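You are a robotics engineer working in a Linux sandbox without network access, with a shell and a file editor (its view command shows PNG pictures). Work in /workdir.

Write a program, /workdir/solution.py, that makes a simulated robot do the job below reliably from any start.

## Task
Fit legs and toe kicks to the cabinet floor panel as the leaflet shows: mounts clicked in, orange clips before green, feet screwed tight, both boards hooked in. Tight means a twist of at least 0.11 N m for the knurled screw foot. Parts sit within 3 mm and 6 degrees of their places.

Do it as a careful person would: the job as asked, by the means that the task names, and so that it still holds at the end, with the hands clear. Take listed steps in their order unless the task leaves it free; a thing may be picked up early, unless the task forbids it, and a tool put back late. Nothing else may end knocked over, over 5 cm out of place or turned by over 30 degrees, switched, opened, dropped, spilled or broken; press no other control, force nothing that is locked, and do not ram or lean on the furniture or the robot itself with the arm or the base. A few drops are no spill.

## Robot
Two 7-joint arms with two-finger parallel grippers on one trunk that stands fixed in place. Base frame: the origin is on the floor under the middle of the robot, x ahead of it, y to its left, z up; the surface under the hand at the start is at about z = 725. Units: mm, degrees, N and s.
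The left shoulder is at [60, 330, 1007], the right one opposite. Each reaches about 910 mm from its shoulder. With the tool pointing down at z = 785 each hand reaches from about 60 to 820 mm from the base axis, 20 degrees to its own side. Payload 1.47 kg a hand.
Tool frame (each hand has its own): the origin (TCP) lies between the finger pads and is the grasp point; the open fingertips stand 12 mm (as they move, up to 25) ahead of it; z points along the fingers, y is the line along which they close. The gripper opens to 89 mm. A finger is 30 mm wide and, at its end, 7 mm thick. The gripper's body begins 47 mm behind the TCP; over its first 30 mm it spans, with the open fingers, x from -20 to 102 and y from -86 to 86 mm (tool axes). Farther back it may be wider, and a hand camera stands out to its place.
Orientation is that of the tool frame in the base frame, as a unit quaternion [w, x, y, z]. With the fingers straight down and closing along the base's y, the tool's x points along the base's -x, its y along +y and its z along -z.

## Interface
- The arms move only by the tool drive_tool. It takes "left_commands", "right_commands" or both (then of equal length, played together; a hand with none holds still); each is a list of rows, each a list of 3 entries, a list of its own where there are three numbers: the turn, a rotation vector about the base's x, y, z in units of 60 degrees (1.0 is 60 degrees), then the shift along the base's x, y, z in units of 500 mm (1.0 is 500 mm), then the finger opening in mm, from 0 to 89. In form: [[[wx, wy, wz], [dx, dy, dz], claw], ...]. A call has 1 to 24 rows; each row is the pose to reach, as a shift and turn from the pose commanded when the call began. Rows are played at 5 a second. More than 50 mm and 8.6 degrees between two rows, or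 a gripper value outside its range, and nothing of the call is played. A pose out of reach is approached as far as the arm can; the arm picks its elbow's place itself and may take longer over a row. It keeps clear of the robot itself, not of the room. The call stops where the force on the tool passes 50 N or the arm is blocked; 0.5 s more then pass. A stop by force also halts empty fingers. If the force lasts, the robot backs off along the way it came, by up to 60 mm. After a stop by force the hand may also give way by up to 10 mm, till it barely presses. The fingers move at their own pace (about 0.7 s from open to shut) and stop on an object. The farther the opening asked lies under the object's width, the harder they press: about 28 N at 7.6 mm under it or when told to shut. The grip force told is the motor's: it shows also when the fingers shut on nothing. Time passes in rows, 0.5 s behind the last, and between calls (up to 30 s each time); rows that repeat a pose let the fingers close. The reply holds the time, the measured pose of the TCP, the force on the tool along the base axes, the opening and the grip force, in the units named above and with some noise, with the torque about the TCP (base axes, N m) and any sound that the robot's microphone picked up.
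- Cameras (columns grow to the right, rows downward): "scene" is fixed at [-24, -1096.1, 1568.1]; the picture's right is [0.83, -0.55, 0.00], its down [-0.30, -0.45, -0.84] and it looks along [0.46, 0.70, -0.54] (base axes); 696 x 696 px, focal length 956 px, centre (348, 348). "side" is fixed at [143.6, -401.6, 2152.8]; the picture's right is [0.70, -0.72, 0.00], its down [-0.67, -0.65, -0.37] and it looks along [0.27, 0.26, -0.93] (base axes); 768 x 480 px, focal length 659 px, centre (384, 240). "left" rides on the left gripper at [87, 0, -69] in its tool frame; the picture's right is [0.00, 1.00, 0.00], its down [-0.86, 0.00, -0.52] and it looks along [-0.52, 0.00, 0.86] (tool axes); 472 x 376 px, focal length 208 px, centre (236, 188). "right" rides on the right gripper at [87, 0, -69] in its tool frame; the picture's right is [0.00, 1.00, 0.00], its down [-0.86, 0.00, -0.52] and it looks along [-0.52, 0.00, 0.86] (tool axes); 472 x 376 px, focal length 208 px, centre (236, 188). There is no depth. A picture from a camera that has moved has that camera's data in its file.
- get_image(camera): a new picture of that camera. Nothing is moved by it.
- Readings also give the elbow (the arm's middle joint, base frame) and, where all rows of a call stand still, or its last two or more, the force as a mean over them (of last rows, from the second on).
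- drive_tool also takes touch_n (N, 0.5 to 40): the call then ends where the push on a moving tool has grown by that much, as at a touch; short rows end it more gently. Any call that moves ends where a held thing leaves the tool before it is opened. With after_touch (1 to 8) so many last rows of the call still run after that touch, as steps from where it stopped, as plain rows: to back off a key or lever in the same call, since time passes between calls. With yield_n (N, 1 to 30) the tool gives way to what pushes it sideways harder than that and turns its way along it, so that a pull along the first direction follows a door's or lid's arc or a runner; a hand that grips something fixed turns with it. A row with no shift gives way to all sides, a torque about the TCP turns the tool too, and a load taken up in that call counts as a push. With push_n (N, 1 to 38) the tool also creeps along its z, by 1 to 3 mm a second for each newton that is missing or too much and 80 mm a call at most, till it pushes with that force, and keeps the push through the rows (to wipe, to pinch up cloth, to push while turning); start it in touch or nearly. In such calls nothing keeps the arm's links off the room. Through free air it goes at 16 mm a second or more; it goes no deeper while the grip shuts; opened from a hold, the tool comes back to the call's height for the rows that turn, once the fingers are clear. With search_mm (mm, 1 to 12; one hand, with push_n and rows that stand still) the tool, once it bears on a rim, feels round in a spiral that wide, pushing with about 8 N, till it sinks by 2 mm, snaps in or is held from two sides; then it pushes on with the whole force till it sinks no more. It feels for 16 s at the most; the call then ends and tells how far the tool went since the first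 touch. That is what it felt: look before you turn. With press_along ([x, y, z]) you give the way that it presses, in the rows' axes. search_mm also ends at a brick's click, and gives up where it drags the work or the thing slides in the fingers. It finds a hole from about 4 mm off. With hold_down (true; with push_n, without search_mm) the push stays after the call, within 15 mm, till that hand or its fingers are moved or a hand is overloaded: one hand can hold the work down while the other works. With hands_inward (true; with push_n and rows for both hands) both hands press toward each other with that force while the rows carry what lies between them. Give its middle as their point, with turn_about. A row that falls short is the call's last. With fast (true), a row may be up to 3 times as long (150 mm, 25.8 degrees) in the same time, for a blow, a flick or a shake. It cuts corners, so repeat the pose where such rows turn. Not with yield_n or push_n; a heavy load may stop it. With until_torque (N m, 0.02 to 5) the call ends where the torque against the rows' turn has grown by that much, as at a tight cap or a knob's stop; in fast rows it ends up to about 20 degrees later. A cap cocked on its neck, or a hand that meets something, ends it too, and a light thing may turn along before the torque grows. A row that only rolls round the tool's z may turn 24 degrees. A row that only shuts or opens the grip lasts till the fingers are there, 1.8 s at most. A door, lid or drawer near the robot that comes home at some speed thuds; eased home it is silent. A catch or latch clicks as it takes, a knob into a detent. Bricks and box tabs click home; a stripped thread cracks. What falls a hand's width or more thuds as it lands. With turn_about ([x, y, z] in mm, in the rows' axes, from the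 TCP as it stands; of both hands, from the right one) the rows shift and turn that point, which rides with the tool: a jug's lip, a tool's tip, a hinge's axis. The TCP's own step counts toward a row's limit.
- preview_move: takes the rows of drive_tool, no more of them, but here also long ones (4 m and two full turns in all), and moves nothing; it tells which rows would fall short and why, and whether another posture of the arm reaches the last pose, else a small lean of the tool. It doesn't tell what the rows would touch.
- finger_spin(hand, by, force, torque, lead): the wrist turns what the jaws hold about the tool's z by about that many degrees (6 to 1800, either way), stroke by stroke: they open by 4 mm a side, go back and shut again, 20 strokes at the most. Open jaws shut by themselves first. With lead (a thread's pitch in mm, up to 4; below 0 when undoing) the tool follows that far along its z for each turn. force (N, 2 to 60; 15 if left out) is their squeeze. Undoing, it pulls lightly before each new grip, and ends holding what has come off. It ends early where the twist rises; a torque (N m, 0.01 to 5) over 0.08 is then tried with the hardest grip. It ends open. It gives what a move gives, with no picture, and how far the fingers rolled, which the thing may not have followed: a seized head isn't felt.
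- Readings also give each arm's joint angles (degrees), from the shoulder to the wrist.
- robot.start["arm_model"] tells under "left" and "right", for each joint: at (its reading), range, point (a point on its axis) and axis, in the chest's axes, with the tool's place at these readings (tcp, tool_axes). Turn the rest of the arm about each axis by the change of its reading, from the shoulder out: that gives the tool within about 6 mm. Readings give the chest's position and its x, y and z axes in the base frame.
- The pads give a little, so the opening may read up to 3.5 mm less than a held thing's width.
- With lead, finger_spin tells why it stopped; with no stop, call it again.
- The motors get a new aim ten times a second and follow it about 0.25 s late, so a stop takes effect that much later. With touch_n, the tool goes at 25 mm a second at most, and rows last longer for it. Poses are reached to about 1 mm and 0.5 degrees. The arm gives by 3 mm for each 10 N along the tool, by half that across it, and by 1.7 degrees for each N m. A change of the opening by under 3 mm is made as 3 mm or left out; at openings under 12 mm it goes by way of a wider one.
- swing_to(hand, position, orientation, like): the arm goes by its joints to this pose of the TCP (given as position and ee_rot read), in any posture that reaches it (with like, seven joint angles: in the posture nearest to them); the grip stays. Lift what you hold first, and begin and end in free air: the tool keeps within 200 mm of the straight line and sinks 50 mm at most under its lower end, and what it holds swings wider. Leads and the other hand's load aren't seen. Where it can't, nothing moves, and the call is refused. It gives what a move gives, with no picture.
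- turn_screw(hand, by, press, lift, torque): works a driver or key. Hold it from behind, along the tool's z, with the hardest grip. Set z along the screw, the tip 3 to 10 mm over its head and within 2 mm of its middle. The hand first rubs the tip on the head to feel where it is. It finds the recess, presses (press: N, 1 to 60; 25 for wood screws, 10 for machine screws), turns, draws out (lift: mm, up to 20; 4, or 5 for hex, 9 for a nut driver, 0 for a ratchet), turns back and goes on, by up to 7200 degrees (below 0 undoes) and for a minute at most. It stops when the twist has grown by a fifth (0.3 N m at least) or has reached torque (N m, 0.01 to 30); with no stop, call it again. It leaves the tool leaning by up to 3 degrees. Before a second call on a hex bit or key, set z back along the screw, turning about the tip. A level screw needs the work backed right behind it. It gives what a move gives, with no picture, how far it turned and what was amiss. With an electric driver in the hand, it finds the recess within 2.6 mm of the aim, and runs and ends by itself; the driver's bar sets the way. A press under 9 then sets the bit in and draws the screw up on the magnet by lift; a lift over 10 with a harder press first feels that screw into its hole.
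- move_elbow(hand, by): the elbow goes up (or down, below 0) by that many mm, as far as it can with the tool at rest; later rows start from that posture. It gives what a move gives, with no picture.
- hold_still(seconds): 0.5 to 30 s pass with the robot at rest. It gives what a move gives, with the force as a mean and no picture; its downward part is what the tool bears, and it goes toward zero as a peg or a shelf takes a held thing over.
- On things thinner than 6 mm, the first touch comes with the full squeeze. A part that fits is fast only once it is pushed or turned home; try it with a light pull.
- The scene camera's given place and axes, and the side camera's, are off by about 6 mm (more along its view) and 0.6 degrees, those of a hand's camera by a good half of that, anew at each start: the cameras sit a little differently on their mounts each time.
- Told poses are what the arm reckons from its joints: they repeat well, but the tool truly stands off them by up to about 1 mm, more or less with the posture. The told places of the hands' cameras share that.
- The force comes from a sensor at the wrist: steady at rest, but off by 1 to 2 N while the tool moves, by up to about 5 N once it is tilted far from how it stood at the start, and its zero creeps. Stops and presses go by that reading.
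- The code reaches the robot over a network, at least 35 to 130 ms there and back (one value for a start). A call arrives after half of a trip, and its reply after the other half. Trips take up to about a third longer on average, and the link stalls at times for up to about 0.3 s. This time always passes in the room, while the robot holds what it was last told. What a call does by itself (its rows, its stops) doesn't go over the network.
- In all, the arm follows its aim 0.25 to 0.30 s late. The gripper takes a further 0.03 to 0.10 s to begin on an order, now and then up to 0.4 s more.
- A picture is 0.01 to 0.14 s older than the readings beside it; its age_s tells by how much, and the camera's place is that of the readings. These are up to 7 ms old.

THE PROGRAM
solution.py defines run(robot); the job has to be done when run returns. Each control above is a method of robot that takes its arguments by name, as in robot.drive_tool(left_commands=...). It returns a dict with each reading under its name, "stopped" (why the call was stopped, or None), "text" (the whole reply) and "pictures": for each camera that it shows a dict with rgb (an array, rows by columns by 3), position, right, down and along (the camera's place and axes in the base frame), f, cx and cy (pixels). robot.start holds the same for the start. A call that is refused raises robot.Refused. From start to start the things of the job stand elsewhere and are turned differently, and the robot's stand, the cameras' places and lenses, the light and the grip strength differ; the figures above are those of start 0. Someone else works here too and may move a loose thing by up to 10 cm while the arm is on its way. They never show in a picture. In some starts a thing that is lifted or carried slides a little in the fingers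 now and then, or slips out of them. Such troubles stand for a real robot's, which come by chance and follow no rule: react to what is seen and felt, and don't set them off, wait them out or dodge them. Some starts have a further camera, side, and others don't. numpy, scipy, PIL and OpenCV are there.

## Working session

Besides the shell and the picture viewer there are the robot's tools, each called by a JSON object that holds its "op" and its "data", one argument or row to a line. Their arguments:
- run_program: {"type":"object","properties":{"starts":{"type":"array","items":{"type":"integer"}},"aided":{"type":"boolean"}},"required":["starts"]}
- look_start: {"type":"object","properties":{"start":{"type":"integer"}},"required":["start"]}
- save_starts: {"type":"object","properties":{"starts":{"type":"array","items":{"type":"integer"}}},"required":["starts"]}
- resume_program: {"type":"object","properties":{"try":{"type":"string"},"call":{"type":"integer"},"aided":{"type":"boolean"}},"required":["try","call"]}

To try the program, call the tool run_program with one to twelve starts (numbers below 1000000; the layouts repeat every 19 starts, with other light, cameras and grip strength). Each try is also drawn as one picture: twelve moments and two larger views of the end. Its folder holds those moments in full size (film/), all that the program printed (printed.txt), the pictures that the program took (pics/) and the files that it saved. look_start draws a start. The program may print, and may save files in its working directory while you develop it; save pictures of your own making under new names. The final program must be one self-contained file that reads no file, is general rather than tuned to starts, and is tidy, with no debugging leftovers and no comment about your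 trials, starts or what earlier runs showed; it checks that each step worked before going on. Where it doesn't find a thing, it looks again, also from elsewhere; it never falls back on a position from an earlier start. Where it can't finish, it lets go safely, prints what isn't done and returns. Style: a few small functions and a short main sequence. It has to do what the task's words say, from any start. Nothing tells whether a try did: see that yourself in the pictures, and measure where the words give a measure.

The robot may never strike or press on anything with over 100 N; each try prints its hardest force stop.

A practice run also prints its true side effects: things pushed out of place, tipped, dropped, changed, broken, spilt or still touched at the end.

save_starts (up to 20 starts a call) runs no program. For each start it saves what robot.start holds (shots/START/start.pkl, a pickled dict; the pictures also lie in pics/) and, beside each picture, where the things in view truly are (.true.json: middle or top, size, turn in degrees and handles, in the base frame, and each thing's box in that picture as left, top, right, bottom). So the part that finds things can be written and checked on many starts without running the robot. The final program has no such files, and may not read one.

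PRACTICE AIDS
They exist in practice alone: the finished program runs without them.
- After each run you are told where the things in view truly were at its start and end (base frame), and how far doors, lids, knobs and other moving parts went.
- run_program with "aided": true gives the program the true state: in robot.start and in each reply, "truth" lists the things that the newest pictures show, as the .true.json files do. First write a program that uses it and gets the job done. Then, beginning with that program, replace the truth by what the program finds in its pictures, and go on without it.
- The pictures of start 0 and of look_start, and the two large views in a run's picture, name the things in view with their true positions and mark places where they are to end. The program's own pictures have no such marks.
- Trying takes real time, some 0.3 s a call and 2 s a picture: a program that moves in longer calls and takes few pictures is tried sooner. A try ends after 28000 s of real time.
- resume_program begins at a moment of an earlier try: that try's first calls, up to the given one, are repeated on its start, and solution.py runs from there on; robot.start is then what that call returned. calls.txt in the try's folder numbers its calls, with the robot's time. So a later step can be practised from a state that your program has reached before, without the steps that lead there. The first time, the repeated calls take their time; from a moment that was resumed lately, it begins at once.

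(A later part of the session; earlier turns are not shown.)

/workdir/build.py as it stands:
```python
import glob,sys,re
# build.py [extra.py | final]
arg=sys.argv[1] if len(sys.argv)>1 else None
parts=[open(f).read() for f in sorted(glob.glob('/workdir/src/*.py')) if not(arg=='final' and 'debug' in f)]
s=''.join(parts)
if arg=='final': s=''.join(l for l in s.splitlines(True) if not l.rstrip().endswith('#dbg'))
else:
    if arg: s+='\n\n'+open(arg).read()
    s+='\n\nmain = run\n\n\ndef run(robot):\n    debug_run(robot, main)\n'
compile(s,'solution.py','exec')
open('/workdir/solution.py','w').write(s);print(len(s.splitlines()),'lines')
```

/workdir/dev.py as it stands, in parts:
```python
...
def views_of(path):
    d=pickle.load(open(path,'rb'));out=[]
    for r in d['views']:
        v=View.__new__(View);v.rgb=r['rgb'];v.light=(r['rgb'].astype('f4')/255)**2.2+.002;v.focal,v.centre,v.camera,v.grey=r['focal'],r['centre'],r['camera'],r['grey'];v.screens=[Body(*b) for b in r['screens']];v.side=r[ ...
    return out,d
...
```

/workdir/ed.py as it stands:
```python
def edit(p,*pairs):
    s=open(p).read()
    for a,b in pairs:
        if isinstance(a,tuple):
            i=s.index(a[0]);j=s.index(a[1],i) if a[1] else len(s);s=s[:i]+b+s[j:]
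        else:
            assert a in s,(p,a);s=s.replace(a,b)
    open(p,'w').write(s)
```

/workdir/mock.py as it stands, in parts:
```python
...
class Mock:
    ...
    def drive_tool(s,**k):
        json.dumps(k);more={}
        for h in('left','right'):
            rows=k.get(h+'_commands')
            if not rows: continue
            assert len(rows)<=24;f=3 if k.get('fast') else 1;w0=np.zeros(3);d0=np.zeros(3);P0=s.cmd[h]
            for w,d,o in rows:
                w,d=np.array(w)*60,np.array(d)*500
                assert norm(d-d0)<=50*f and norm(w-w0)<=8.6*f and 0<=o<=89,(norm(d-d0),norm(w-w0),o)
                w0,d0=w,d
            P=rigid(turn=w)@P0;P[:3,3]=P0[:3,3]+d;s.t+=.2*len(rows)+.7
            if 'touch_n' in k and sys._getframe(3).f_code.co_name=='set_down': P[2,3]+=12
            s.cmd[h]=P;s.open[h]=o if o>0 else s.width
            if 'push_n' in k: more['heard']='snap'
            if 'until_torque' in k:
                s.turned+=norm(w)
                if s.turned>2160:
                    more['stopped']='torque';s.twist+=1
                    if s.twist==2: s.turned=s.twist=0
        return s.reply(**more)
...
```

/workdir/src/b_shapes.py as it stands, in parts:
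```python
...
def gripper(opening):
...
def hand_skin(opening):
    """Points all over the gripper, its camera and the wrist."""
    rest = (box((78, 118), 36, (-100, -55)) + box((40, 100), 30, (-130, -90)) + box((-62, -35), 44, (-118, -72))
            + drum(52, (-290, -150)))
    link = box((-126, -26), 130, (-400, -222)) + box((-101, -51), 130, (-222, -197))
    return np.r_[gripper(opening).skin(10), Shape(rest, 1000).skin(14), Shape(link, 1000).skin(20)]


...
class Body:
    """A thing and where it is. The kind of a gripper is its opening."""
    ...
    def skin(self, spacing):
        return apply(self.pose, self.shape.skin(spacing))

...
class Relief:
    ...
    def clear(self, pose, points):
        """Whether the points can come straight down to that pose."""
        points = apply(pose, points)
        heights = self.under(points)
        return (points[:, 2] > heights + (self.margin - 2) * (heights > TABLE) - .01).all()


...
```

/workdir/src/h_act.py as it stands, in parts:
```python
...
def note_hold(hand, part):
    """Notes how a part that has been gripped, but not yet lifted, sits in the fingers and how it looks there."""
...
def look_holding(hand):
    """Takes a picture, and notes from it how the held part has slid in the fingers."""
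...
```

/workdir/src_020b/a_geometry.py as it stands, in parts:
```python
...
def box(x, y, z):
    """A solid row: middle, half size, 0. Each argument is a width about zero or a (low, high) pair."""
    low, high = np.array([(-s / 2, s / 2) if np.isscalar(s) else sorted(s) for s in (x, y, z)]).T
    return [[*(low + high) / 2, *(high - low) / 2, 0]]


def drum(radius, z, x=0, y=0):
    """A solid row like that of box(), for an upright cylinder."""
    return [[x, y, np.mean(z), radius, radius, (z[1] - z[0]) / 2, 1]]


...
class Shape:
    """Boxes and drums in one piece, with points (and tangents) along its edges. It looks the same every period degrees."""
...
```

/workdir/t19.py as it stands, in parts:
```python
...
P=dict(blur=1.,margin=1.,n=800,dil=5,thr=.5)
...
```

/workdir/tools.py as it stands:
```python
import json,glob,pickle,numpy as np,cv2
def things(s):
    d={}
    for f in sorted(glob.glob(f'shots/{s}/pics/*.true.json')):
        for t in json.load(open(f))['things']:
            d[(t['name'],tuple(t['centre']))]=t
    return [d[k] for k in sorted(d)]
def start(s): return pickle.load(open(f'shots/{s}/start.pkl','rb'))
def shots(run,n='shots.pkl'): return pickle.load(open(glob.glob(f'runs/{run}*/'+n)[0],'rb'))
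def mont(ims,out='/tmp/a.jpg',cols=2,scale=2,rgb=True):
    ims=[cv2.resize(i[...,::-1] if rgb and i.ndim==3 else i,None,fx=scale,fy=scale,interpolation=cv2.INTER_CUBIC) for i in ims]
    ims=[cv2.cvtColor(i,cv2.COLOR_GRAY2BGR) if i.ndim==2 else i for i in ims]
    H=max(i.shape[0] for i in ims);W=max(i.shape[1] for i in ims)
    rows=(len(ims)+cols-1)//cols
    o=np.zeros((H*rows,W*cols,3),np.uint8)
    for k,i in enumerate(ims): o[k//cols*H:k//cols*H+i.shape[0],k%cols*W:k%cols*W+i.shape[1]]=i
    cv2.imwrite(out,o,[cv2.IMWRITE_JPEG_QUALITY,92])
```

```bash
cd /workdir; python3 - <<'E'
from ed import edit
edit('src/b_shapes.py',
("""    link = box((-126, -26), 130, (-400, -222)) + box((-101, -51), 130, (-222, -197))
    return np.r_[gripper(opening).skin(10), Shape(rest, 1000).skin(14), Shape(link, 1000).skin(20)]""",
"""    joint = Shape(drum(126, (-400, -222)) + drum(101, (-222, -197)), 1000).skin(20)
    return np.r_[gripper(opening).skin(10), Shape(rest, 1000).skin(14), joint[joint[:, 0] < -40]]"""),
('"""Points all over the gripper, its camera and the wrist."""','"""Points all over the gripper, its camera and the wrist, whose joint hangs low when the hand is tilted."""'))
edit('mock.py',("            s.cmd[h]=P;s.open","            if 'touch_n' in k and sys._getframe(3).f_code.co_name=='sink': P[2,3]+=8\n            s.cmd[h]=P;s.open"))
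E
python3 build.py; cat t17.py; (python3 mock.py runs/020_start86 runs/020_start89 > /tmp/m1.txt 2>&1 & python3 mock.py runs/020_start87 runs/019_start80 > /tmp/m2.txt 2>&1; wait); cat /tmp/m1.txt /tmp/m2.txt
```

```text
1617 lines
from dev import *
b=bench_of(sorted(glob.glob('runs/019_start84/state*'))[-1]);rng=np.random.default_rng(1)
def rest(kind,x,y,yaw,tilt,z=TABLE):
    P=at(yaw=yaw)@rigid(turn=(0,tilt,0));B=Body(kind,P);P=at(x-B.middle[0],y-B.middle[1],z-B.skin(3)[:,2].min())@P;return Body(kind,P)
for kind,x,y,yaw,tilt,z in [('leg',786,-73,-57,90,725),('leg',560,-80,170,90,743),('leg',560,-80,80,90,743),('mount',560,-80,30,101,743),('mount',560,-80,200,180,743),('foot',560,-80,130,68,743),('foot',560,-80,0,180,743),('green clip',560,-80,20,90,743),('leg',603,-139,90,90,743)][int(sys.argv[1])::2]:
    p=rest(kind,x,y,yaw,tilt,z);b.loose.append(p);t0=time.time()
    picks=pickups(b,p,b.bodies);M=sorted(rightings(b,p,picks),key=lambda m:m.cost)
    tl=lambda P:round(heading([-P[2,2],P[2,0]]))
    print(kind,yaw,tilt,len(picks),len(M),round(time.time()-t0,1),[(m.hand.side,round(m.cost,1),tl(p.pose@m.grasp.pose),tl(m.goal@m.grasp.pose),round(lean(m.goal)),m.grasp.cost*8,*m.goal[:2,3].round()) for m in M[:1]])
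    b.loose.remove(p)
86 L10  R0 L10 L0 L-10 R0 L10 R20 L20 R0 R0 R20 R40>(10) R0 R0 [l0:240] R0 [l0:240] R0 [r0:240] R20 [r0:240] L-10 R0 866 1356 cpu 130
89 L13  R10 L0 L10 L0 R30 L0 L20 L60> L0 R0 R-10 R20 R0 L10 [l0:208] R0 [l0:240] R10 [r0:192] R0 [l0:240] L0 R0 882 1352 cpu 256
! the right hand was held up 0
87 L11  R0 L0 L0 L0 L20 L20 L30 L30(7) R20 R10> R50>(16) R0 R0 R20 R10 [l0:240] R0 [l0:240] R0 [r0:240] R0 [l0:240] L0 R10 !the right hand was held up R0 931 1415 cpu 147
80 L4  R0 R0 L0 L10 R0 L10 L10 R20 R0 R20 R20 R20 R0 [l0:240] R0 [l0:240] R0 [r0:240] R0 [r0:240] L-10 R0> R0 852 1338 cpu 272
```

```bash
cd /workdir; sed -i "s/f_code.co_name=='sink': P/f_code.co_name=='sink' and len(rows)<24: P/" mock.py; cat > t28.py <<'E'
from dev import *
import dev
L=[]
dev.log=lambda *a:L.append(a)
class H: pass
for run in sorted(glob.glob(sys.argv[1])):
    h=H();out=[]
    for f in sorted(glob.glob(run+'/h[oe]ld*.pkl'),key=lambda f:f[-8:]):
        V,d=views_of(f);v=V[0];h.pose=d['pose'];h.look=lambda:v;L.clear()
        if 'hold' in f: mount=inv(d['pose'])@v.camera;note_hold(h,Body(*d['part']));continue
        v.camera=d['pose']@mount;look_holding(h)
        out+=[f"{int(f[-8:-4])} {h.held.kind} {a[1][[0,2,4]].round(1)} {L[0][2]}/{L[0][3]};" for a in L if a[0]=='SLID']
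    print(run[-2:],*out)
E
(python3 t28.py 'runs/020_start8[5-8]' > /tmp/m1.txt 2>&1 & python3 t28.py 'runs/020_start[89][9012]' > /tmp/m2.txt 2>&1; wait); cat /tmp/m1.txt /tmp/m2.txt | sed 's/  */ /g'; python3 t13.py 2>&1 | grep "SLID\|\[" | cut -c1-200
```

```text
85
86
87 1035 long board [-0.1 -6.9 0.2] 0.53/0.3; 1041 long board [ 0.1 -1.9 -1.7] 0.76/0.52;
88
89 480 leg [ 2. -3.1 -4. ] 0.44/0.33; 564 leg [-0.2 0.7 -0.3] 0.56/0.36; 972 leg [-0.4 0.1 -0.7] 0.65/0.55;
90 861 long board [ 0. -0.5 -0.3] 0.59/0.49;
91
92 978 long board [ 0.2 -2.5 -0.3] 0.75/0.26;
('79', 0) mount SLID [ 0 -5 -1]0.47/0.23 [ 0 -5  0]0.48/0.20 [ 0 -6  0]0.46/0.26 [ 0 -5  0]0.48/0.25
('79', 1) mount SLID [ 0 -3  2]0.53/0.40 [ 0 -3  1]0.56/0.44
('79', 4) leg SLID [ 0 -1  0]0.45/0.32 [ 0 -1  0]0.56/0.33 [ 0 -1  0]0.50/0.30
('79', 6) leg SLID [ 0 -4  1]0.40/0.24
('80', 0) mount  [0 1 0]0.47/0.41
('80', 1) mount  [ 0 -1  0]0.50/0.42
('80', 6) leg SLID [ 0 -3  1]0.46/0.32
('80', 8) orang SLID [ 2 -3  4]0.53/0.37 [ 0 -1  4]0.49/0.36 [ 2 -3  4]0.57/0.38 [ 2 -3  4]0.57/0.41
('80', 10) green SLID [ 4 -3 12]0.41/0.27 [ 4 -3 12]0.42/0.25
('81', 1) mount  0.42 [ 0 -1  0]0.47/0.35
('81', 2) mount  0.46 [ 0  2 -2]0.42/0.33
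```

```bash
cd /workdir; (python3 t17.py 0 > /tmp/m1.txt 2>&1 & python3 t17.py 1 > /tmp/m2.txt 2>&1; wait); cat /tmp/m1.txt /tmp/m2.txt
```

```text
leg -57 90 5 704 3.3 [('left', 21.1, 40, 40, 90, 21.0, 633.0, 178.0)]
leg 80 90 104 12344 10.2 [('right', 3.3, -20, 70, 0, 21.0, 514.0, 166.0)]
mount 200 180 157 4349 8.7 [('right', 22.3, -20, 60, 100, 10.0, 450.0, 199.0)]
foot 0 180 180 1646 10.0 [('right', 25.2, -20, 60, 100, 21.0, 448.0, 152.0)]
leg 90 90 57 5907 5.2 [('right', 5.2, -30, 60, 0, 21.0, 624.0, -354.0)]
leg 170 90 77 8058 8.7 [('right', 6.2, -30, 60, 0, 21.0, 624.0, 166.0)]
mount 30 101 106 11606 11.1 [('right', 6.6, -21, 60, 20, 16.0, 456.0, 207.0)]
foot 130 68 232 31117 28.5 [('right', 2.2, -28, 40, 0, 10.0, 569.0, 166.0)]
green clip 20 90 108 367 3.4 [('right', 5.2, -20, 60, 10, 21.0, 451.0, 200.0)]
```

```bash
cd /workdir; python3 build.py; rm -rf src_020b; cp -r src src_021; python3 mock.py runs/020_start87
```

```text
1617 lines
! nothing bears the long board 0
87 L11  R0 L0 L0 L0 L20 L20 L30 L30(7) R20 R10> R50>(16) R0 R0 R20 R10 [l0:240] R0 [l0:240] R0 [r0:240] R0 [l0:240] L0 !nothing bears the long board L0 R10 908 1393 cpu 140
```

{"op": "run_program", "data": {
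  "starts": [93,94,95,96,97,98,99,100,101,102,103]
}}

```text
start 93: the program ran to its end; ended at 1558 s after 902 calls; force stops 0; side effects: none; picture: runs/021_start93/film.png
truly, at the start (base frame, mm): square cabinet leg middle [583.0, 171.0, 772.0], turned 27.0 degrees; square cabinet leg middle [732.0, 240.0, 772.0], turned 157.0 degrees; square cabinet leg middle [765.0, 142.0, 772.0], turned 86.0 degrees; square cabinet leg middle [763.0, 341.0, 772.0], turned -104.0 degrees; orange kick clip middle [680.0, -415.0, 732.0], turned -92.0 degrees; orange kick clip middle [649.0, -256.0, 732.0], turned -67.0 degrees; green kick clip middle [750.0, -251.0, 732.0], turned -113.0 degrees; green kick clip middle [790.0, -427.0, 732.0], turned -148.0 degrees; long toe kick middle [547.0, 415.0, 775.0], turned 175.0 degrees; short toe kick middle [583.0, -523.0, 775.0], turned -8.0 degrees; black leg mount middle [447.0, 163.0, 740.0], turned 20.0 degrees; knurled screw foot middle [420.0, -259.0, 743.0], turned -84.0 degrees; black leg mount middle [447.0, 242.0, 740.0], turned -172.0 degrees; knurled screw foot middle [445.0, -394.0, 743.0], turned -24.0 degrees; black leg mount middle [680.0, 153.0, 740.0], turned 154.0 degrees; knurled screw foot middle [546.0, -313.0, 743.0], turned -91.0 degrees
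truly, at the end (base frame, mm): square cabinet leg middle [662.0, -140.0, 793.0], turned 0.0 degrees; square cabinet leg middle [521.0, -140.0, 793.0], turned 90.0 degrees; square cabinet leg middle [522.0, 40.0, 793.0], turned 90.0 degrees; square cabinet leg middle [661.0, 40.0, 793.0], turned -91.0 degrees; orange kick clip middle [509.0, 40.0, 774.0], turned -90.0 degrees; orange kick clip middle [509.0, -140.0, 774.0], turned -90.0 degrees; green kick clip middle [662.0, -152.0, 774.0], turned 2.0 degrees; green kick clip middle [522.0, -153.0, 788.0], turned 1.0 degrees; long toe kick middle [478.0, -51.0, 793.0], turned -90.0 degrees; short toe kick middle [601.0, -185.0, 793.0], turned 0.0 degrees; black leg mount middle [661.0, -140.0, 752.0], turned 0.0 degrees; knurled screw foot middle [522.0, 40.0, 839.0], turned -48.0 degrees; black leg mount middle [661.0, 40.0, 752.0], turned -180.0 degrees; knurled screw foot middle [662.0, -140.0, 839.0], turned 12.0 degrees; black leg mount middle [521.0, 40.0, 752.0], turned -180.0 degrees; knurled screw foot middle [521.0, -140.0, 839.0], turned -57.0 degrees

start 94: the program ran to its end; ended at 660 s after 481 calls; force stops 0; side effects: none; picture: runs/021_start94/film.png
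truly, at the start (base frame, mm): square cabinet leg middle [714.0, 192.0, 772.0], turned 145.0 degrees; square cabinet leg middle [468.0, 109.0, 772.0], turned 116.0 degrees; square cabinet leg middle [683.0, 332.0, 772.0], turned -171.0 degrees; square cabinet leg middle [779.0, 278.0, 772.0], turned -30.0 degrees; orange kick clip middle [569.0, -610.0, 732.0], turned 48.0 degrees; orange kick clip middle [693.0, -414.0, 732.0], turned 122.0 degrees; green kick clip middle [716.0, -309.0, 732.0], turned -1.0 degrees; green kick clip middle [876.0, -399.0, 732.0], turned 53.0 degrees; long toe kick middle [577.0, 272.0, 779.0], turned -179.0 degrees; short toe kick middle [598.0, -480.0, 779.0], turned 1.0 degrees; black leg mount middle [416.0, -44.0, 740.0], turned -164.0 degrees; knurled screw foot middle [428.0, -303.0, 743.0], turned -177.0 degrees; black leg mount middle [433.0, 193.0, 740.0], turned -88.0 degrees; knurled screw foot middle [461.0, -400.0, 743.0], turned 122.0 degrees; black leg mount middle [639.0, 172.0, 740.0], turned -18.0 degrees; knurled screw foot middle [500.0, -295.0, 743.0], turned -87.0 degrees
truly, at the end (base frame, mm): square cabinet leg middle [714.0, 192.0, 772.0], turned 145.0 degrees; square cabinet leg middle [663.0, -218.0, 793.0], turned 89.0 degrees; square cabinet leg middle [683.0, 332.0, 772.0], turned -171.0 degrees; square cabinet leg middle [515.0, 116.0, 772.0], turned -90.0 degrees; orange kick clip middle [569.0, -610.0, 732.0], turned 48.0 degrees; orange kick clip middle [693.0, -414.0, 732.0], turned 122.0 degrees; green kick clip middle [716.0, -312.0, 732.0], turned -2.0 degrees; green kick clip middle [876.0, -399.0, 732.0], turned 53.0 degrees; long toe kick middle [577.0, 272.0, 779.0], turned -179.0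 degrees; short toe kick middle [598.0, -480.0, 779.0], turned 1.0 degrees; black leg mount middle [663.0, -218.0, 752.0], turned 178.0 degrees; knurled screw foot middle [428.0, -303.0, 743.0], turned -177.0 degrees; black leg mount middle [529.0, -34.0, 752.0], turned -2.0 degrees; knurled screw foot middle [461.0, -400.0, 743.0], turned 122.0 degrees; black leg mount middle [669.0, -38.0, 752.0], turned -2.0 degrees; knurled screw foot middle [500.0, -295.0, 743.0], turned -87.0 degrees
! the leg does not show in its seat 224
! the panel has been moved 326
ValueError: operands could not be broadcast together with shapes (45,4,3) (45,121,121,1) (45,4,3)

start 95: the program ran to its end; ended at 1557 s after 936 calls; force stops 0; side effects: none; picture: runs/021_start95/film.png
truly, at the start (base frame, mm): square cabinet leg middle [727.0, 229.0, 772.0], turned 150.0 degrees; square cabinet leg middle [503.0, 386.0, 772.0], turned -172.0 degrees; square cabinet leg middle [711.0, 158.0, 772.0], turned 152.0 degrees; square cabinet leg middle [565.0, 416.0, 772.0], turned 135.0 degrees; orange kick clip middle [440.0, -322.0, 732.0], turned -39.0 degrees; orange kick clip middle [762.0, -151.0, 732.0], turned 0.0 degrees; green kick clip middle [662.0, -524.0, 732.0], turned -114.0 degrees; green kick clip middle [825.0, -358.0, 732.0], turned -117.0 degrees; long toe kick middle [582.0, 324.0, 779.0], turned 179.0 degrees; short toe kick middle [639.0, -416.0, 779.0], turned -1.0 degrees; black leg mount middle [468.0, 143.0, 740.0], turned -180.0 degrees; knurled screw foot middle [434.0, -450.0, 743.0], turned -24.0 degrees; black leg mount middle [443.0, 253.0, 740.0], turned 177.0 degrees; knurled screw foot middle [560.0, -500.0, 743.0], turned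 175.0 degrees; black leg mount middle [539.0, 152.0, 740.0], turned -90.0 degrees; knurled screw foot middle [665.0, -268.0, 743.0], turned -106.0 degrees
truly, at the end (base frame, mm): square cabinet leg middle [661.0, -140.0, 793.0], turned 90.0 degrees; square cabinet leg middle [661.0, 40.0, 793.0], turned -90.0 degrees; square cabinet leg middle [521.0, -140.0, 793.0], turned 91.0 degrees; square cabinet leg middle [521.0, 40.0, 793.0], turned 88.0 degrees; orange kick clip middle [509.0, 40.0, 774.0], turned -91.0 degrees; orange kick clip middle [509.0, -140.0, 774.0], turned -89.0 degrees; green kick clip middle [662.0, -152.0, 774.0], turned 2.0 degrees; green kick clip middle [521.0, -152.0, 788.0], turned 3.0 degrees; long toe kick middle [476.0, -48.0, 793.0], turned -90.0 degrees; short toe kick middle [601.0, -183.0, 793.0], turned 0.0 degrees; black leg mount middle [661.0, -140.0, 752.0], turned 90.0 degrees; knurled screw foot middle [521.0, 40.0, 839.0], turned 38.0 degrees; black leg mount middle [661.0, 40.0, 752.0], turned -90.0 degrees; knurled screw foot middle [661.0, -140.0, 839.0], turned -88.0 degrees; black leg mount middle [521.0, -140.0, 752.0], turned 180.0 degrees; knurled screw foot middle [661.0, 40.0, 839.0], turned -69.0 degrees

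start 96: the program ran to its end; ended at 1645 s after 915 calls; force stops 0; side effects: none; picture: runs/021_start96/film.png
truly, at the start (base frame, mm): square cabinet leg middle [717.0, 46.0, 772.0], turned -131.0 degrees; square cabinet leg middle [678.0, 206.0, 772.0], turned -11.0 degrees; square cabinet leg middle [851.0, 129.0, 772.0], turned 54.0 degrees; square cabinet leg middle [760.0, -113.0, 772.0], turned -42.0 degrees; orange kick clip middle [585.0, -365.0, 732.0], turned -99.0 degrees; orange kick clip middle [591.0, -632.0, 732.0], turned 167.0 degrees; green kick clip middle [731.0, -438.0, 732.0], turned 100.0 degrees; green kick clip middle [579.0, -447.0, 732.0], turned 77.0 degrees; long toe kick middle [559.0, 137.0, 775.0], turned -5.0 degrees; short toe kick middle [610.0, -514.0, 779.0], turned -1.0 degrees; black leg mount middle [499.0, 63.0, 740.0], turned -90.0 degrees; knurled screw foot middle [480.0, -376.0, 743.0], turned 58.0 degrees; black leg mount middle [612.0, 58.0, 740.0], turned -97.0 degrees; knurled screw foot middle [433.0, -480.0, 743.0], turned 107.0 degrees; black leg mount middle [469.0, 288.0, 740.0], turned -23.0 degrees; knurled screw foot middle [416.0, -156.0, 743.0], turned -76.0 degrees
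truly, at the end (base frame, mm): square cabinet leg middle [520.0, -240.0, 793.0], turned -180.0 degrees; square cabinet leg middle [661.0, -240.0, 793.0], turned -90.0 degrees; square cabinet leg middle [520.0, -60.0, 793.0], turned 90.0 degrees; square cabinet leg middle [660.0, -60.0, 793.0], turned -90.0 degrees; orange kick clip middle [508.0, -60.0, 774.0], turned -90.0 degrees; orange kick clip middle [508.0, -240.0, 774.0], turned -90.0 degrees; green kick clip middle [660.0, -252.0, 774.0], turned 0.0 degrees; green kick clip middle [520.0, -253.0, 788.0], turned 0.0 degrees; long toe kick middle [476.0, -149.0, 793.0], turned -90.0 degrees; short toe kick middle [596.0, -285.0, 793.0], turned 0.0 degrees; black leg mount middle [660.0, -60.0, 752.0], turned -180.0 degrees; knurled screw foot middle [660.0, -60.0, 839.0], turned 93.0 degrees; black leg mount middle [520.0, -240.0, 752.0], turned -180.0 degrees; knurled screw foot middle [661.0, -240.0, 839.0], turned 113.0 degrees; black leg mount middle [660.0, -240.0, 752.0], turned -90.0 degrees; knurled screw foot middle [520.0, -60.0, 839.0], turned -40.0 degrees

start 97: the program ran to its end; ended at 1759 s after 1075 calls; force stops 0; side effects: none; picture: runs/021_start97/film.png
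truly, at the start (base frame, mm): square cabinet leg middle [599.0, 143.0, 772.0], turned 141.0 degrees; square cabinet leg middle [906.0, 211.0, 772.0], turned 147.0 degrees; square cabinet leg middle [853.0, 243.0, 772.0], turned 4.0 degrees; square cabinet leg middle [899.0, 360.0, 772.0], turned 74.0 degrees; orange kick clip middle [777.0, -345.0, 732.0], turned -126.0 degrees; orange kick clip middle [536.0, -338.0, 732.0], turned -84.0 degrees; green kick clip middle [612.0, -256.0, 732.0], turned -16.0 degrees; green kick clip middle [893.0, -341.0, 732.0], turned 78.0 degrees; long toe kick middle [692.0, 326.0, 779.0], turned 177.0 degrees; short toe kick middle [705.0, -421.0, 779.0], turned 0.0 degrees; black leg mount middle [757.0, 208.0, 740.0], turned 171.0 degrees; knurled screw foot middle [499.0, -213.0, 743.0], turned 124.0 degrees; black leg mount middle [521.0, 204.0, 740.0], turned -48.0 degrees; knurled screw foot middle [601.0, -530.0, 743.0], turned -97.0 degrees; black leg mount middle [512.0, 1.0, 740.0], turned -12.0 degrees; knurled screw foot middle [655.0, -344.0, 743.0], turned -22.0 degrees
truly, at the end (base frame, mm): square cabinet leg middle [762.0, -140.0, 793.0], turned 89.0 degrees; square cabinet leg middle [763.0, 40.0, 793.0], turned 178.0 degrees; square cabinet leg middle [622.0, -140.0, 793.0], turned 0.0 degrees; square cabinet leg middle [623.0, 40.0, 793.0], turned 89.0 degrees; orange kick clip middle [610.0, -139.0, 774.0], turned -90.0 degrees; orange kick clip middle [611.0, 40.0, 774.0], turned -90.0 degrees; green kick clip middle [762.0, -152.0, 774.0], turned -1.0 degrees; green kick clip middle [622.0, -152.0, 788.0], turned 0.0 degrees; long toe kick middle [578.0, -50.0, 793.0], turned -90.0 degrees;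 short toe kick middle [700.0, -184.0, 793.0], turned 0.0 degrees; black leg mount middle [763.0, 40.0, 752.0], turned 180.0 degrees; knurled screw foot middle [763.0, 40.0, 839.0], turned 158.0 degrees; black leg mount middle [762.0, -140.0, 752.0], turned -90.0 degrees; knurled screw foot middle [623.0, 40.0, 839.0], turned -31.0 degrees; black leg mount middle [622.0, -140.0, 752.0], turned -90.0 degrees; knurled screw foot middle [622.0, -140.0, 839.0], turned -21.0 degrees
! a leg slipped out of the fingers 271

start 98: the program ran to its end; ended at 1752 s after 1001 calls; force stops 0; side effects: none; picture: runs/021_start98/film.png
truly, at the start (base frame, mm): square cabinet leg middle [762.0, -63.0, 772.0], turned 85.0 degrees; square cabinet leg middle [441.0, 221.0, 772.0], turned 91.0 degrees; square cabinet leg middle [887.0, 194.0, 772.0], turned 159.0 degrees; square cabinet leg middle [733.0, 201.0, 772.0], turned -20.0 degrees; orange kick clip middle [688.0, -300.0, 732.0], turned -73.0 degrees; orange kick clip middle [779.0, -396.0, 732.0], turned -105.0 degrees; green kick clip middle [678.0, -383.0, 732.0], turned 48.0 degrees; green kick clip middle [525.0, -622.0, 732.0], turned 61.0 degrees; long toe kick middle [584.0, 283.0, 779.0], turned -178.0 degrees; short toe kick middle [557.0, -481.0, 779.0], turned 1.0 degrees; black leg mount middle [515.0, 110.0, 740.0], turned -30.0 degrees; knurled screw foot middle [390.0, -265.0, 743.0], turned 53.0 degrees; black leg mount middle [521.0, 368.0, 740.0], turned -73.0 degrees; knurled screw foot middle [456.0, -390.0, 743.0], turned 117.0 degrees; black leg mount middle [658.0, 118.0, 740.0], turned 2.0 degrees; knurled screw foot middle [568.0, -305.0, 743.0], turned -158.0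 degrees
truly, at the end (base frame, mm): square cabinet leg middle [520.0, -191.0, 793.0], turned 90.0 degrees; square cabinet leg middle [661.0, -190.0, 793.0], turned -1.0 degrees; square cabinet leg middle [521.0, -11.0, 793.0], turned 179.0 degrees; square cabinet leg middle [661.0, -10.0, 793.0], turned -91.0 degrees; orange kick clip middle [508.0, -10.0, 774.0], turned -90.0 degrees; orange kick clip middle [509.0, -190.0, 774.0], turned -90.0 degrees; green kick clip middle [521.0, -203.0, 788.0], turned 0.0 degrees; green kick clip middle [660.0, -203.0, 774.0], turned 0.0 degrees; long toe kick middle [476.0, -100.0, 793.0], turned -90.0 degrees; short toe kick middle [597.0, -234.0, 793.0], turned 0.0 degrees; black leg mount middle [661.0, -190.0, 752.0], turned -90.0 degrees; knurled screw foot middle [661.0, -190.0, 839.0], turned 58.0 degrees; black leg mount middle [521.0, -10.0, 752.0], turned 180.0 degrees; knurled screw foot middle [521.0, -11.0, 839.0], turned 153.0 degrees; black leg mount middle [661.0, -10.0, 752.0], turned 0.0 degrees; knurled screw foot middle [661.0, -10.0, 839.0], turned -124.0 degrees
! a long board slipped out of the fingers 177

start 99: the program ran to its end; ended at 1567 s after 902 calls; force stops 0; side effects: none; picture: runs/021_start99/film.png
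truly, at the start (base frame, mm): square cabinet leg middle [541.0, 118.0, 772.0], turned -51.0 degrees; square cabinet leg middle [692.0, 101.0, 772.0], turned 124.0 degrees; square cabinet leg middle [771.0, -54.0, 772.0], turned 110.0 degrees; square cabinet leg middle [748.0, 153.0, 772.0], turned -80.0 degrees; orange kick clip middle [574.0, -324.0, 732.0], turned 176.0 degrees; orange kick clip middle [762.0, -240.0, 732.0], turned 4.0 degrees; green kick clip middle [731.0, -480.0, 732.0], turned -170.0 degrees; green kick clip middle [824.0, -431.0, 732.0], turned -27.0 degrees; long toe kick middle [562.0, 330.0, 775.0], turned -166.0 degrees; short toe kick middle [480.0, -552.0, 775.0], turned 165.0 degrees; black leg mount middle [455.0, 114.0, 740.0], turned -142.0 degrees; knurled screw foot middle [481.0, -316.0, 743.0], turned -31.0 degrees; black leg mount middle [474.0, 210.0, 740.0], turned 46.0 degrees; knurled screw foot middle [399.0, -444.0, 743.0], turned 146.0 degrees; black leg mount middle [650.0, 180.0, 740.0], turned -178.0 degrees; knurled screw foot middle [723.0, -346.0, 743.0], turned 95.0 degrees
truly, at the end (base frame, mm): square cabinet leg middle [660.0, -189.0, 793.0], turned -90.0 degrees; square cabinet leg middle [660.0, -10.0, 793.0], turned 179.0 degrees; square cabinet leg middle [520.0, -10.0, 793.0], turned 90.0 degrees; square cabinet leg middle [520.0, -190.0, 793.0], turned 180.0 degrees; orange kick clip middle [508.0, -10.0, 774.0], turned -90.0 degrees; orange kick clip middle [508.0, -190.0, 774.0], turned -90.0 degrees; green kick clip middle [660.0, -202.0, 774.0], turned -1.0 degrees; green kick clip middle [520.0, -202.0, 788.0], turned -1.0 degrees; long toe kick middle [475.0, -97.0, 793.0], turned -90.0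 degrees; short toe kick middle [596.0, -234.0, 793.0], turned 0.0 degrees; black leg mount middle [520.0, -190.0, 752.0], turned -180.0 degrees; knurled screw foot middle [520.0, -10.0, 839.0], turned 3.0 degrees; black leg mount middle [660.0, -190.0, 752.0], turned 0.0 degrees; knurled screw foot middle [520.0, -190.0, 839.0], turned 121.0 degrees; black leg mount middle [660.0, -10.0, 752.0], turned -90.0 degrees; knurled screw foot middle [660.0, -10.0, 839.0], turned 131.0 degrees

start 100: the program ran to its end; ended at 1602 s after 892 calls; force stops 0; side effects: none; picture: runs/021_start100/film.png
truly, at the start (base frame, mm): square cabinet leg middle [789.0, 147.0, 772.0], turned 54.0 degrees; square cabinet leg middle [449.0, 410.0, 772.0], turned 127.0 degrees; square cabinet leg middle [609.0, 418.0, 772.0], turned 23.0 degrees; square cabinet leg middle [816.0, 223.0, 772.0], turned -34.0 degrees; orange kick clip middle [649.0, -258.0, 732.0], turned 158.0 degrees; orange kick clip middle [550.0, -341.0, 732.0], turned 85.0 degrees; green kick clip middle [742.0, -249.0, 732.0], turned -98.0 degrees; green kick clip middle [690.0, -383.0, 732.0], turned -84.0 degrees; long toe kick middle [590.0, 327.0, 779.0], turned -180.0 degrees; short toe kick middle [594.0, -489.0, 775.0], turned -2.0 degrees; black leg mount middle [440.0, 152.0, 740.0], turned -111.0 degrees; knurled screw foot middle [410.0, -221.0, 743.0], turned -98.0 degrees; black leg mount middle [435.0, 241.0, 740.0], turned -164.0 degrees; knurled screw foot middle [497.0, -412.0, 743.0], turned 83.0 degrees; black leg mount middle [554.0, 213.0, 740.0], turned 80.0 degrees; knurled screw foot middle [541.0, -255.0, 743.0], turned -4.0 degrees
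truly, at the end (base frame, mm): square cabinet leg middle [521.0, 40.0, 793.0], turned 89.0 degrees; square cabinet leg middle [520.0, -140.0, 793.0], turned 0.0 degrees; square cabinet leg middle [660.0, 40.0, 793.0], turned 90.0 degrees; square cabinet leg middle [660.0, -141.0, 793.0], turned 0.0 degrees; orange kick clip middle [508.0, 40.0, 774.0], turned -90.0 degrees; orange kick clip middle [507.0, -140.0, 774.0], turned -90.0 degrees; green kick clip middle [520.0, -152.0, 788.0], turned 0.0 degrees; green kick clip middle [660.0, -153.0, 774.0], turned -1.0 degrees; long toe kick middle [476.0, -50.0, 793.0], turned -91.0 degrees; short toe kick middle [594.0, -184.0, 793.0], turned 0.0 degrees; black leg mount middle [661.0, -140.0, 752.0], turned 180.0 degrees; knurled screw foot middle [660.0, 40.0, 839.0], turned -61.0 degrees; black leg mount middle [661.0, 40.0, 752.0], turned 180.0 degrees; knurled screw foot middle [520.0, -140.0, 839.0], turned 60.0 degrees; black leg mount middle [521.0, -140.0, 752.0], turned 0.0 degrees; knurled screw foot middle [660.0, -141.0, 839.0], turned 32.0 degrees

start 101: the program ran to its end; ended at 1592 s after 921 calls; force stops 0; side effects: none; picture: runs/021_start101/film.png
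truly, at the start (base frame, mm): square cabinet leg middle [717.0, 134.0, 772.0], turned 85.0 degrees; square cabinet leg middle [420.0, -82.0, 772.0], turned -17.0 degrees; square cabinet leg middle [885.0, 192.0, 772.0], turned -43.0 degrees; square cabinet leg middle [788.0, 142.0, 772.0], turned -152.0 degrees; orange kick clip middle [660.0, -398.0, 732.0], turned -144.0 degrees; orange kick clip middle [650.0, -309.0, 732.0], turned -5.0 degrees; green kick clip middle [732.0, -298.0, 732.0], turned -93.0 degrees; green kick clip middle [753.0, -411.0, 732.0], turned 71.0 degrees; long toe kick middle [560.0, 323.0, 779.0], turned -166.0 degrees; short toe kick middle [594.0, -485.0, 779.0], turned 3.0 degrees; black leg mount middle [447.0, 99.0, 740.0], turned -102.0 degrees; knurled screw foot middle [465.0, -332.0, 743.0], turned -90.0 degrees; black leg mount middle [473.0, 177.0, 740.0], turned -4.0 degrees; knurled screw foot middle [653.0, -592.0, 743.0], turned 20.0 degrees; black leg mount middle [540.0, 100.0, 740.0], turned 158.0 degrees; knurled screw foot middle [565.0, -348.0, 743.0], turned -109.0 degrees
truly, at the end (base frame, mm): square cabinet leg middle [521.0, -190.0, 793.0], turned 0.0 degrees; square cabinet leg middle [662.0, -190.0, 793.0], turned -90.0 degrees; square cabinet leg middle [522.0, -10.0, 793.0], turned -1.0 degrees; square cabinet leg middle [662.0, -10.0, 793.0], turned 180.0 degrees; orange kick clip middle [510.0, -10.0, 774.0], turned -90.0 degrees; orange kick clip middle [509.0, -190.0, 774.0], turned -90.0 degrees; green kick clip middle [521.0, -202.0, 788.0], turned 0.0 degrees; green kick clip middle [661.0, -202.0, 774.0], turned 0.0 degrees; long toe kick middle [478.0, -99.0, 793.0], turned -90.0 degrees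; short toe kick middle [597.0, -235.0, 793.0], turned 0.0 degrees; black leg mount middle [521.0, -190.0, 752.0], turned 180.0 degrees; knurled screw foot middle [521.0, -190.0, 839.0], turned -52.0 degrees; black leg mount middle [662.0, -10.0, 752.0], turned 0.0 degrees; knurled screw foot middle [522.0, -10.0, 839.0], turned 85.0 degrees; black leg mount middle [661.0, -190.0, 752.0], turned 90.0 degrees; knurled screw foot middle [662.0, -10.0, 839.0], turned -74.0 degrees

start 102: the program ran to its end; ended at 1540 s after 906 calls; force stops 0; side effects: none; picture: runs/021_start102/film.png
truly, at the start (base frame, mm): square cabinet leg middle [715.0, 179.0, 772.0], turned -113.0 degrees; square cabinet leg middle [442.0, 176.0, 772.0], turned -119.0 degrees; square cabinet leg middle [518.0, 371.0, 772.0], turned -98.0 degrees; square cabinet leg middle [842.0, 243.0, 772.0], turned 49.0 degrees; orange kick clip middle [866.0, -383.0, 732.0], turned 164.0 degrees; orange kick clip middle [741.0, -305.0, 732.0], turned -157.0 degrees; green kick clip middle [736.0, -234.0, 732.0], turned -91.0 degrees; green kick clip middle [776.0, -399.0, 732.0], turned 148.0 degrees; long toe kick middle [713.0, 333.0, 779.0], turned -174.0 degrees; short toe kick middle [539.0, -498.0, 775.0], turned -25.0 degrees; black leg mount middle [414.0, 41.0, 740.0], turned 167.0 degrees; knurled screw foot middle [473.0, -278.0, 743.0], turned -100.0 degrees; black leg mount middle [464.0, 290.0, 740.0], turned -107.0 degrees; knurled screw foot middle [442.0, -386.0, 743.0], turned 28.0 degrees; black leg mount middle [722.0, 244.0, 740.0], turned 170.0 degrees; knurled screw foot middle [623.0, -255.0, 743.0], turned -175.0 degrees
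truly, at the end (base frame, mm): square cabinet leg middle [520.0, -140.0, 793.0], turned 180.0 degrees; square cabinet leg middle [661.0, -140.0, 793.0], turned 180.0 degrees; square cabinet leg middle [660.0, 40.0, 793.0], turned -90.0 degrees; square cabinet leg middle [521.0, 40.0, 793.0], turned 90.0 degrees; orange kick clip middle [508.0, -140.0, 774.0], turned -90.0 degrees; orange kick clip middle [508.0, 40.0, 774.0], turned -90.0 degrees; green kick clip middle [660.0, -152.0, 774.0], turned 0.0 degrees; green kick clip middle [520.0, -152.0, 788.0], turned 0.0 degrees; long toe kick middle [476.0, -49.0, 793.0], turned -90.0 degrees; short toe kick middle [598.0, -185.0, 793.0], turned 0.0 degrees; black leg mount middle [661.0, -140.0, 752.0], turned 90.0 degrees; knurled screw foot middle [661.0, -140.0, 839.0], turned -94.0 degrees; black leg mount middle [521.0, -140.0, 752.0], turned 180.0 degrees; knurled screw foot middle [520.0, -140.0, 839.0], turned 4.0 degrees; black leg mount middle [521.0, 40.0, 752.0], turned -90.0 degrees; knurled screw foot middle [521.0, 40.0, 839.0], turned -140.0 degrees

start 103: the program ran to its end; ended at 1578 s after 923 calls; force stops 0; side effects: none; picture: runs/021_start103/film.png
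truly, at the start (base frame, mm): square cabinet leg middle [748.0, 163.0, 772.0], turned -24.0 degrees; square cabinet leg middle [764.0, 281.0, 772.0], turned 135.0 degrees; square cabinet leg middle [760.0, -39.0, 772.0], turned -175.0 degrees; square cabinet leg middle [759.0, 222.0, 772.0], turned 39.0 degrees; orange kick clip middle [633.0, -259.0, 732.0], turned -114.0 degrees; orange kick clip middle [447.0, -384.0, 732.0], turned -174.0 degrees; green kick clip middle [702.0, -405.0, 732.0], turned -114.0 degrees; green kick clip middle [737.0, -265.0, 732.0], turned 21.0 degrees; long toe kick middle [550.0, 365.0, 779.0], turned 175.0 degrees; short toe kick middle [650.0, -513.0, 775.0], turned 22.0 degrees; black leg mount middle [486.0, 171.0, 740.0], turned -20.0 degrees; knurled screw foot middle [542.0, -318.0, 743.0], turned -101.0 degrees; black leg mount middle [513.0, 268.0, 740.0], turned -85.0 degrees; knurled screw foot middle [438.0, -295.0, 743.0], turned -13.0 degrees; black leg mount middle [600.0, 155.0, 740.0], turned 108.0 degrees; knurled screw foot middle [414.0, -179.0, 743.0], turned -115.0 degrees
truly, at the end (base frame, mm): square cabinet leg middle [521.0, 40.0, 793.0], turned 0.0 degrees; square cabinet leg middle [520.0, -140.0, 793.0], turned 90.0 degrees; square cabinet leg middle [661.0, -140.0, 793.0], turned -180.0 degrees; square cabinet leg middle [661.0, 40.0, 793.0], turned -1.0 degrees; orange kick clip middle [508.0, 40.0, 774.0], turned -90.0 degrees; orange kick clip middle [509.0, -140.0, 774.0], turned -90.0 degrees; green kick clip middle [521.0, -152.0, 788.0], turned 0.0 degrees; green kick clip middle [661.0, -152.0, 774.0], turned 0.0 degrees; long toe kick middle [477.0, -50.0, 793.0], turned -90.0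 degrees; short toe kick middle [598.0, -185.0, 793.0], turned 0.0 degrees; black leg mount middle [661.0, -140.0, 752.0], turned -90.0 degrees; knurled screw foot middle [521.0, 40.0, 839.0], turned -67.0 degrees; black leg mount middle [521.0, -140.0, 752.0], turned -180.0 degrees; knurled screw foot middle [661.0, -140.0, 839.0], turned -7.0 degrees; black leg mount middle [661.0, 40.0, 752.0], turned 90.0 degrees; knurled screw foot middle [661.0, 40.0, 839.0], turned -79.0 degrees
```

```bash
cd /workdir && wc -l src/*.py && cat lg.sh && ls runs | tail -15 && ls runs/021_start94 | head -80
```

```text
  143 src/a_geometry.py
  139 src/b_shapes.py
  104 src/c_view.py
  187 src/d_find.py
  141 src/e_hand.py
  185 src/f_bench.py
  241 src/g_plan.py
  393 src/h_act.py
   77 src/z_debug.py
 1610 total
# lg.sh run from to [pattern to drop]
awk -v a=$2 -v b=$3 '$1>=a && $1<=b' runs/$1*/log.txt | grep -v " find \| body ${4:+\|$4}" | sed "s/ q \[[^]]*\]//; s/  */ /g; s/{'push_n': \([0-9]*\)[^}]*}/push\1/; s/{'touch_n': \([0-9]*\)}/touch\1/; s/stopped in row \([0-9]*\) ([a-z ]*)/STOP\1/; s/the force on the tool changed.*/touch/; s/\[ /[/g; s/ \]/]/g" | cut -c1-150
020_start89
020_start90
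020_start91
020_start92
021_start100
021_start101
021_start102
021_start103
021_start93
021_start94
021_start95
021_start96
021_start97
021_start98
021_start99
after0104.pkl
after0129.pkl
after0164.pkl
after0192.pkl
after0224.pkl
calls.txt
film
film.png
held0096.pkl
held0121.pkl
held0148.pkl
held0151.pkl
held0156.pkl
held0181.pkl
held0184.pkl
held0211.pkl
held0214.pkl
held0217.pkl
held0296.pkl
held0319.pkl
held0323.pkl
held0326.pkl
held0330.pkl
held0333.pkl
hold0092.pkl
hold0117.pkl
hold0144.pkl
hold0177.pkl
hold0207.pkl
hold0292.pkl
hold0315.pkl
log.txt
pick0083.pkl
pick0087.pkl
pick0108.pkl
pick0112.pkl
pick0135.pkl
pick0139.pkl
pick0168.pkl
pick0172.pkl
pick0198.pkl
pick0202.pkl
pick0283.pkl
pick0287.pkl
pick0306.pkl
pick0310.pkl
pics
printed.txt
resurveyall0278.pkl
resurveyall0388.pkl
solution.py
state0079.pkl
state0104.pkl
state0129.pkl
state0164.pkl
state0192.pkl
state0278.pkl
state0480.pkl
stray0397.pkl
survey0079.pkl
```

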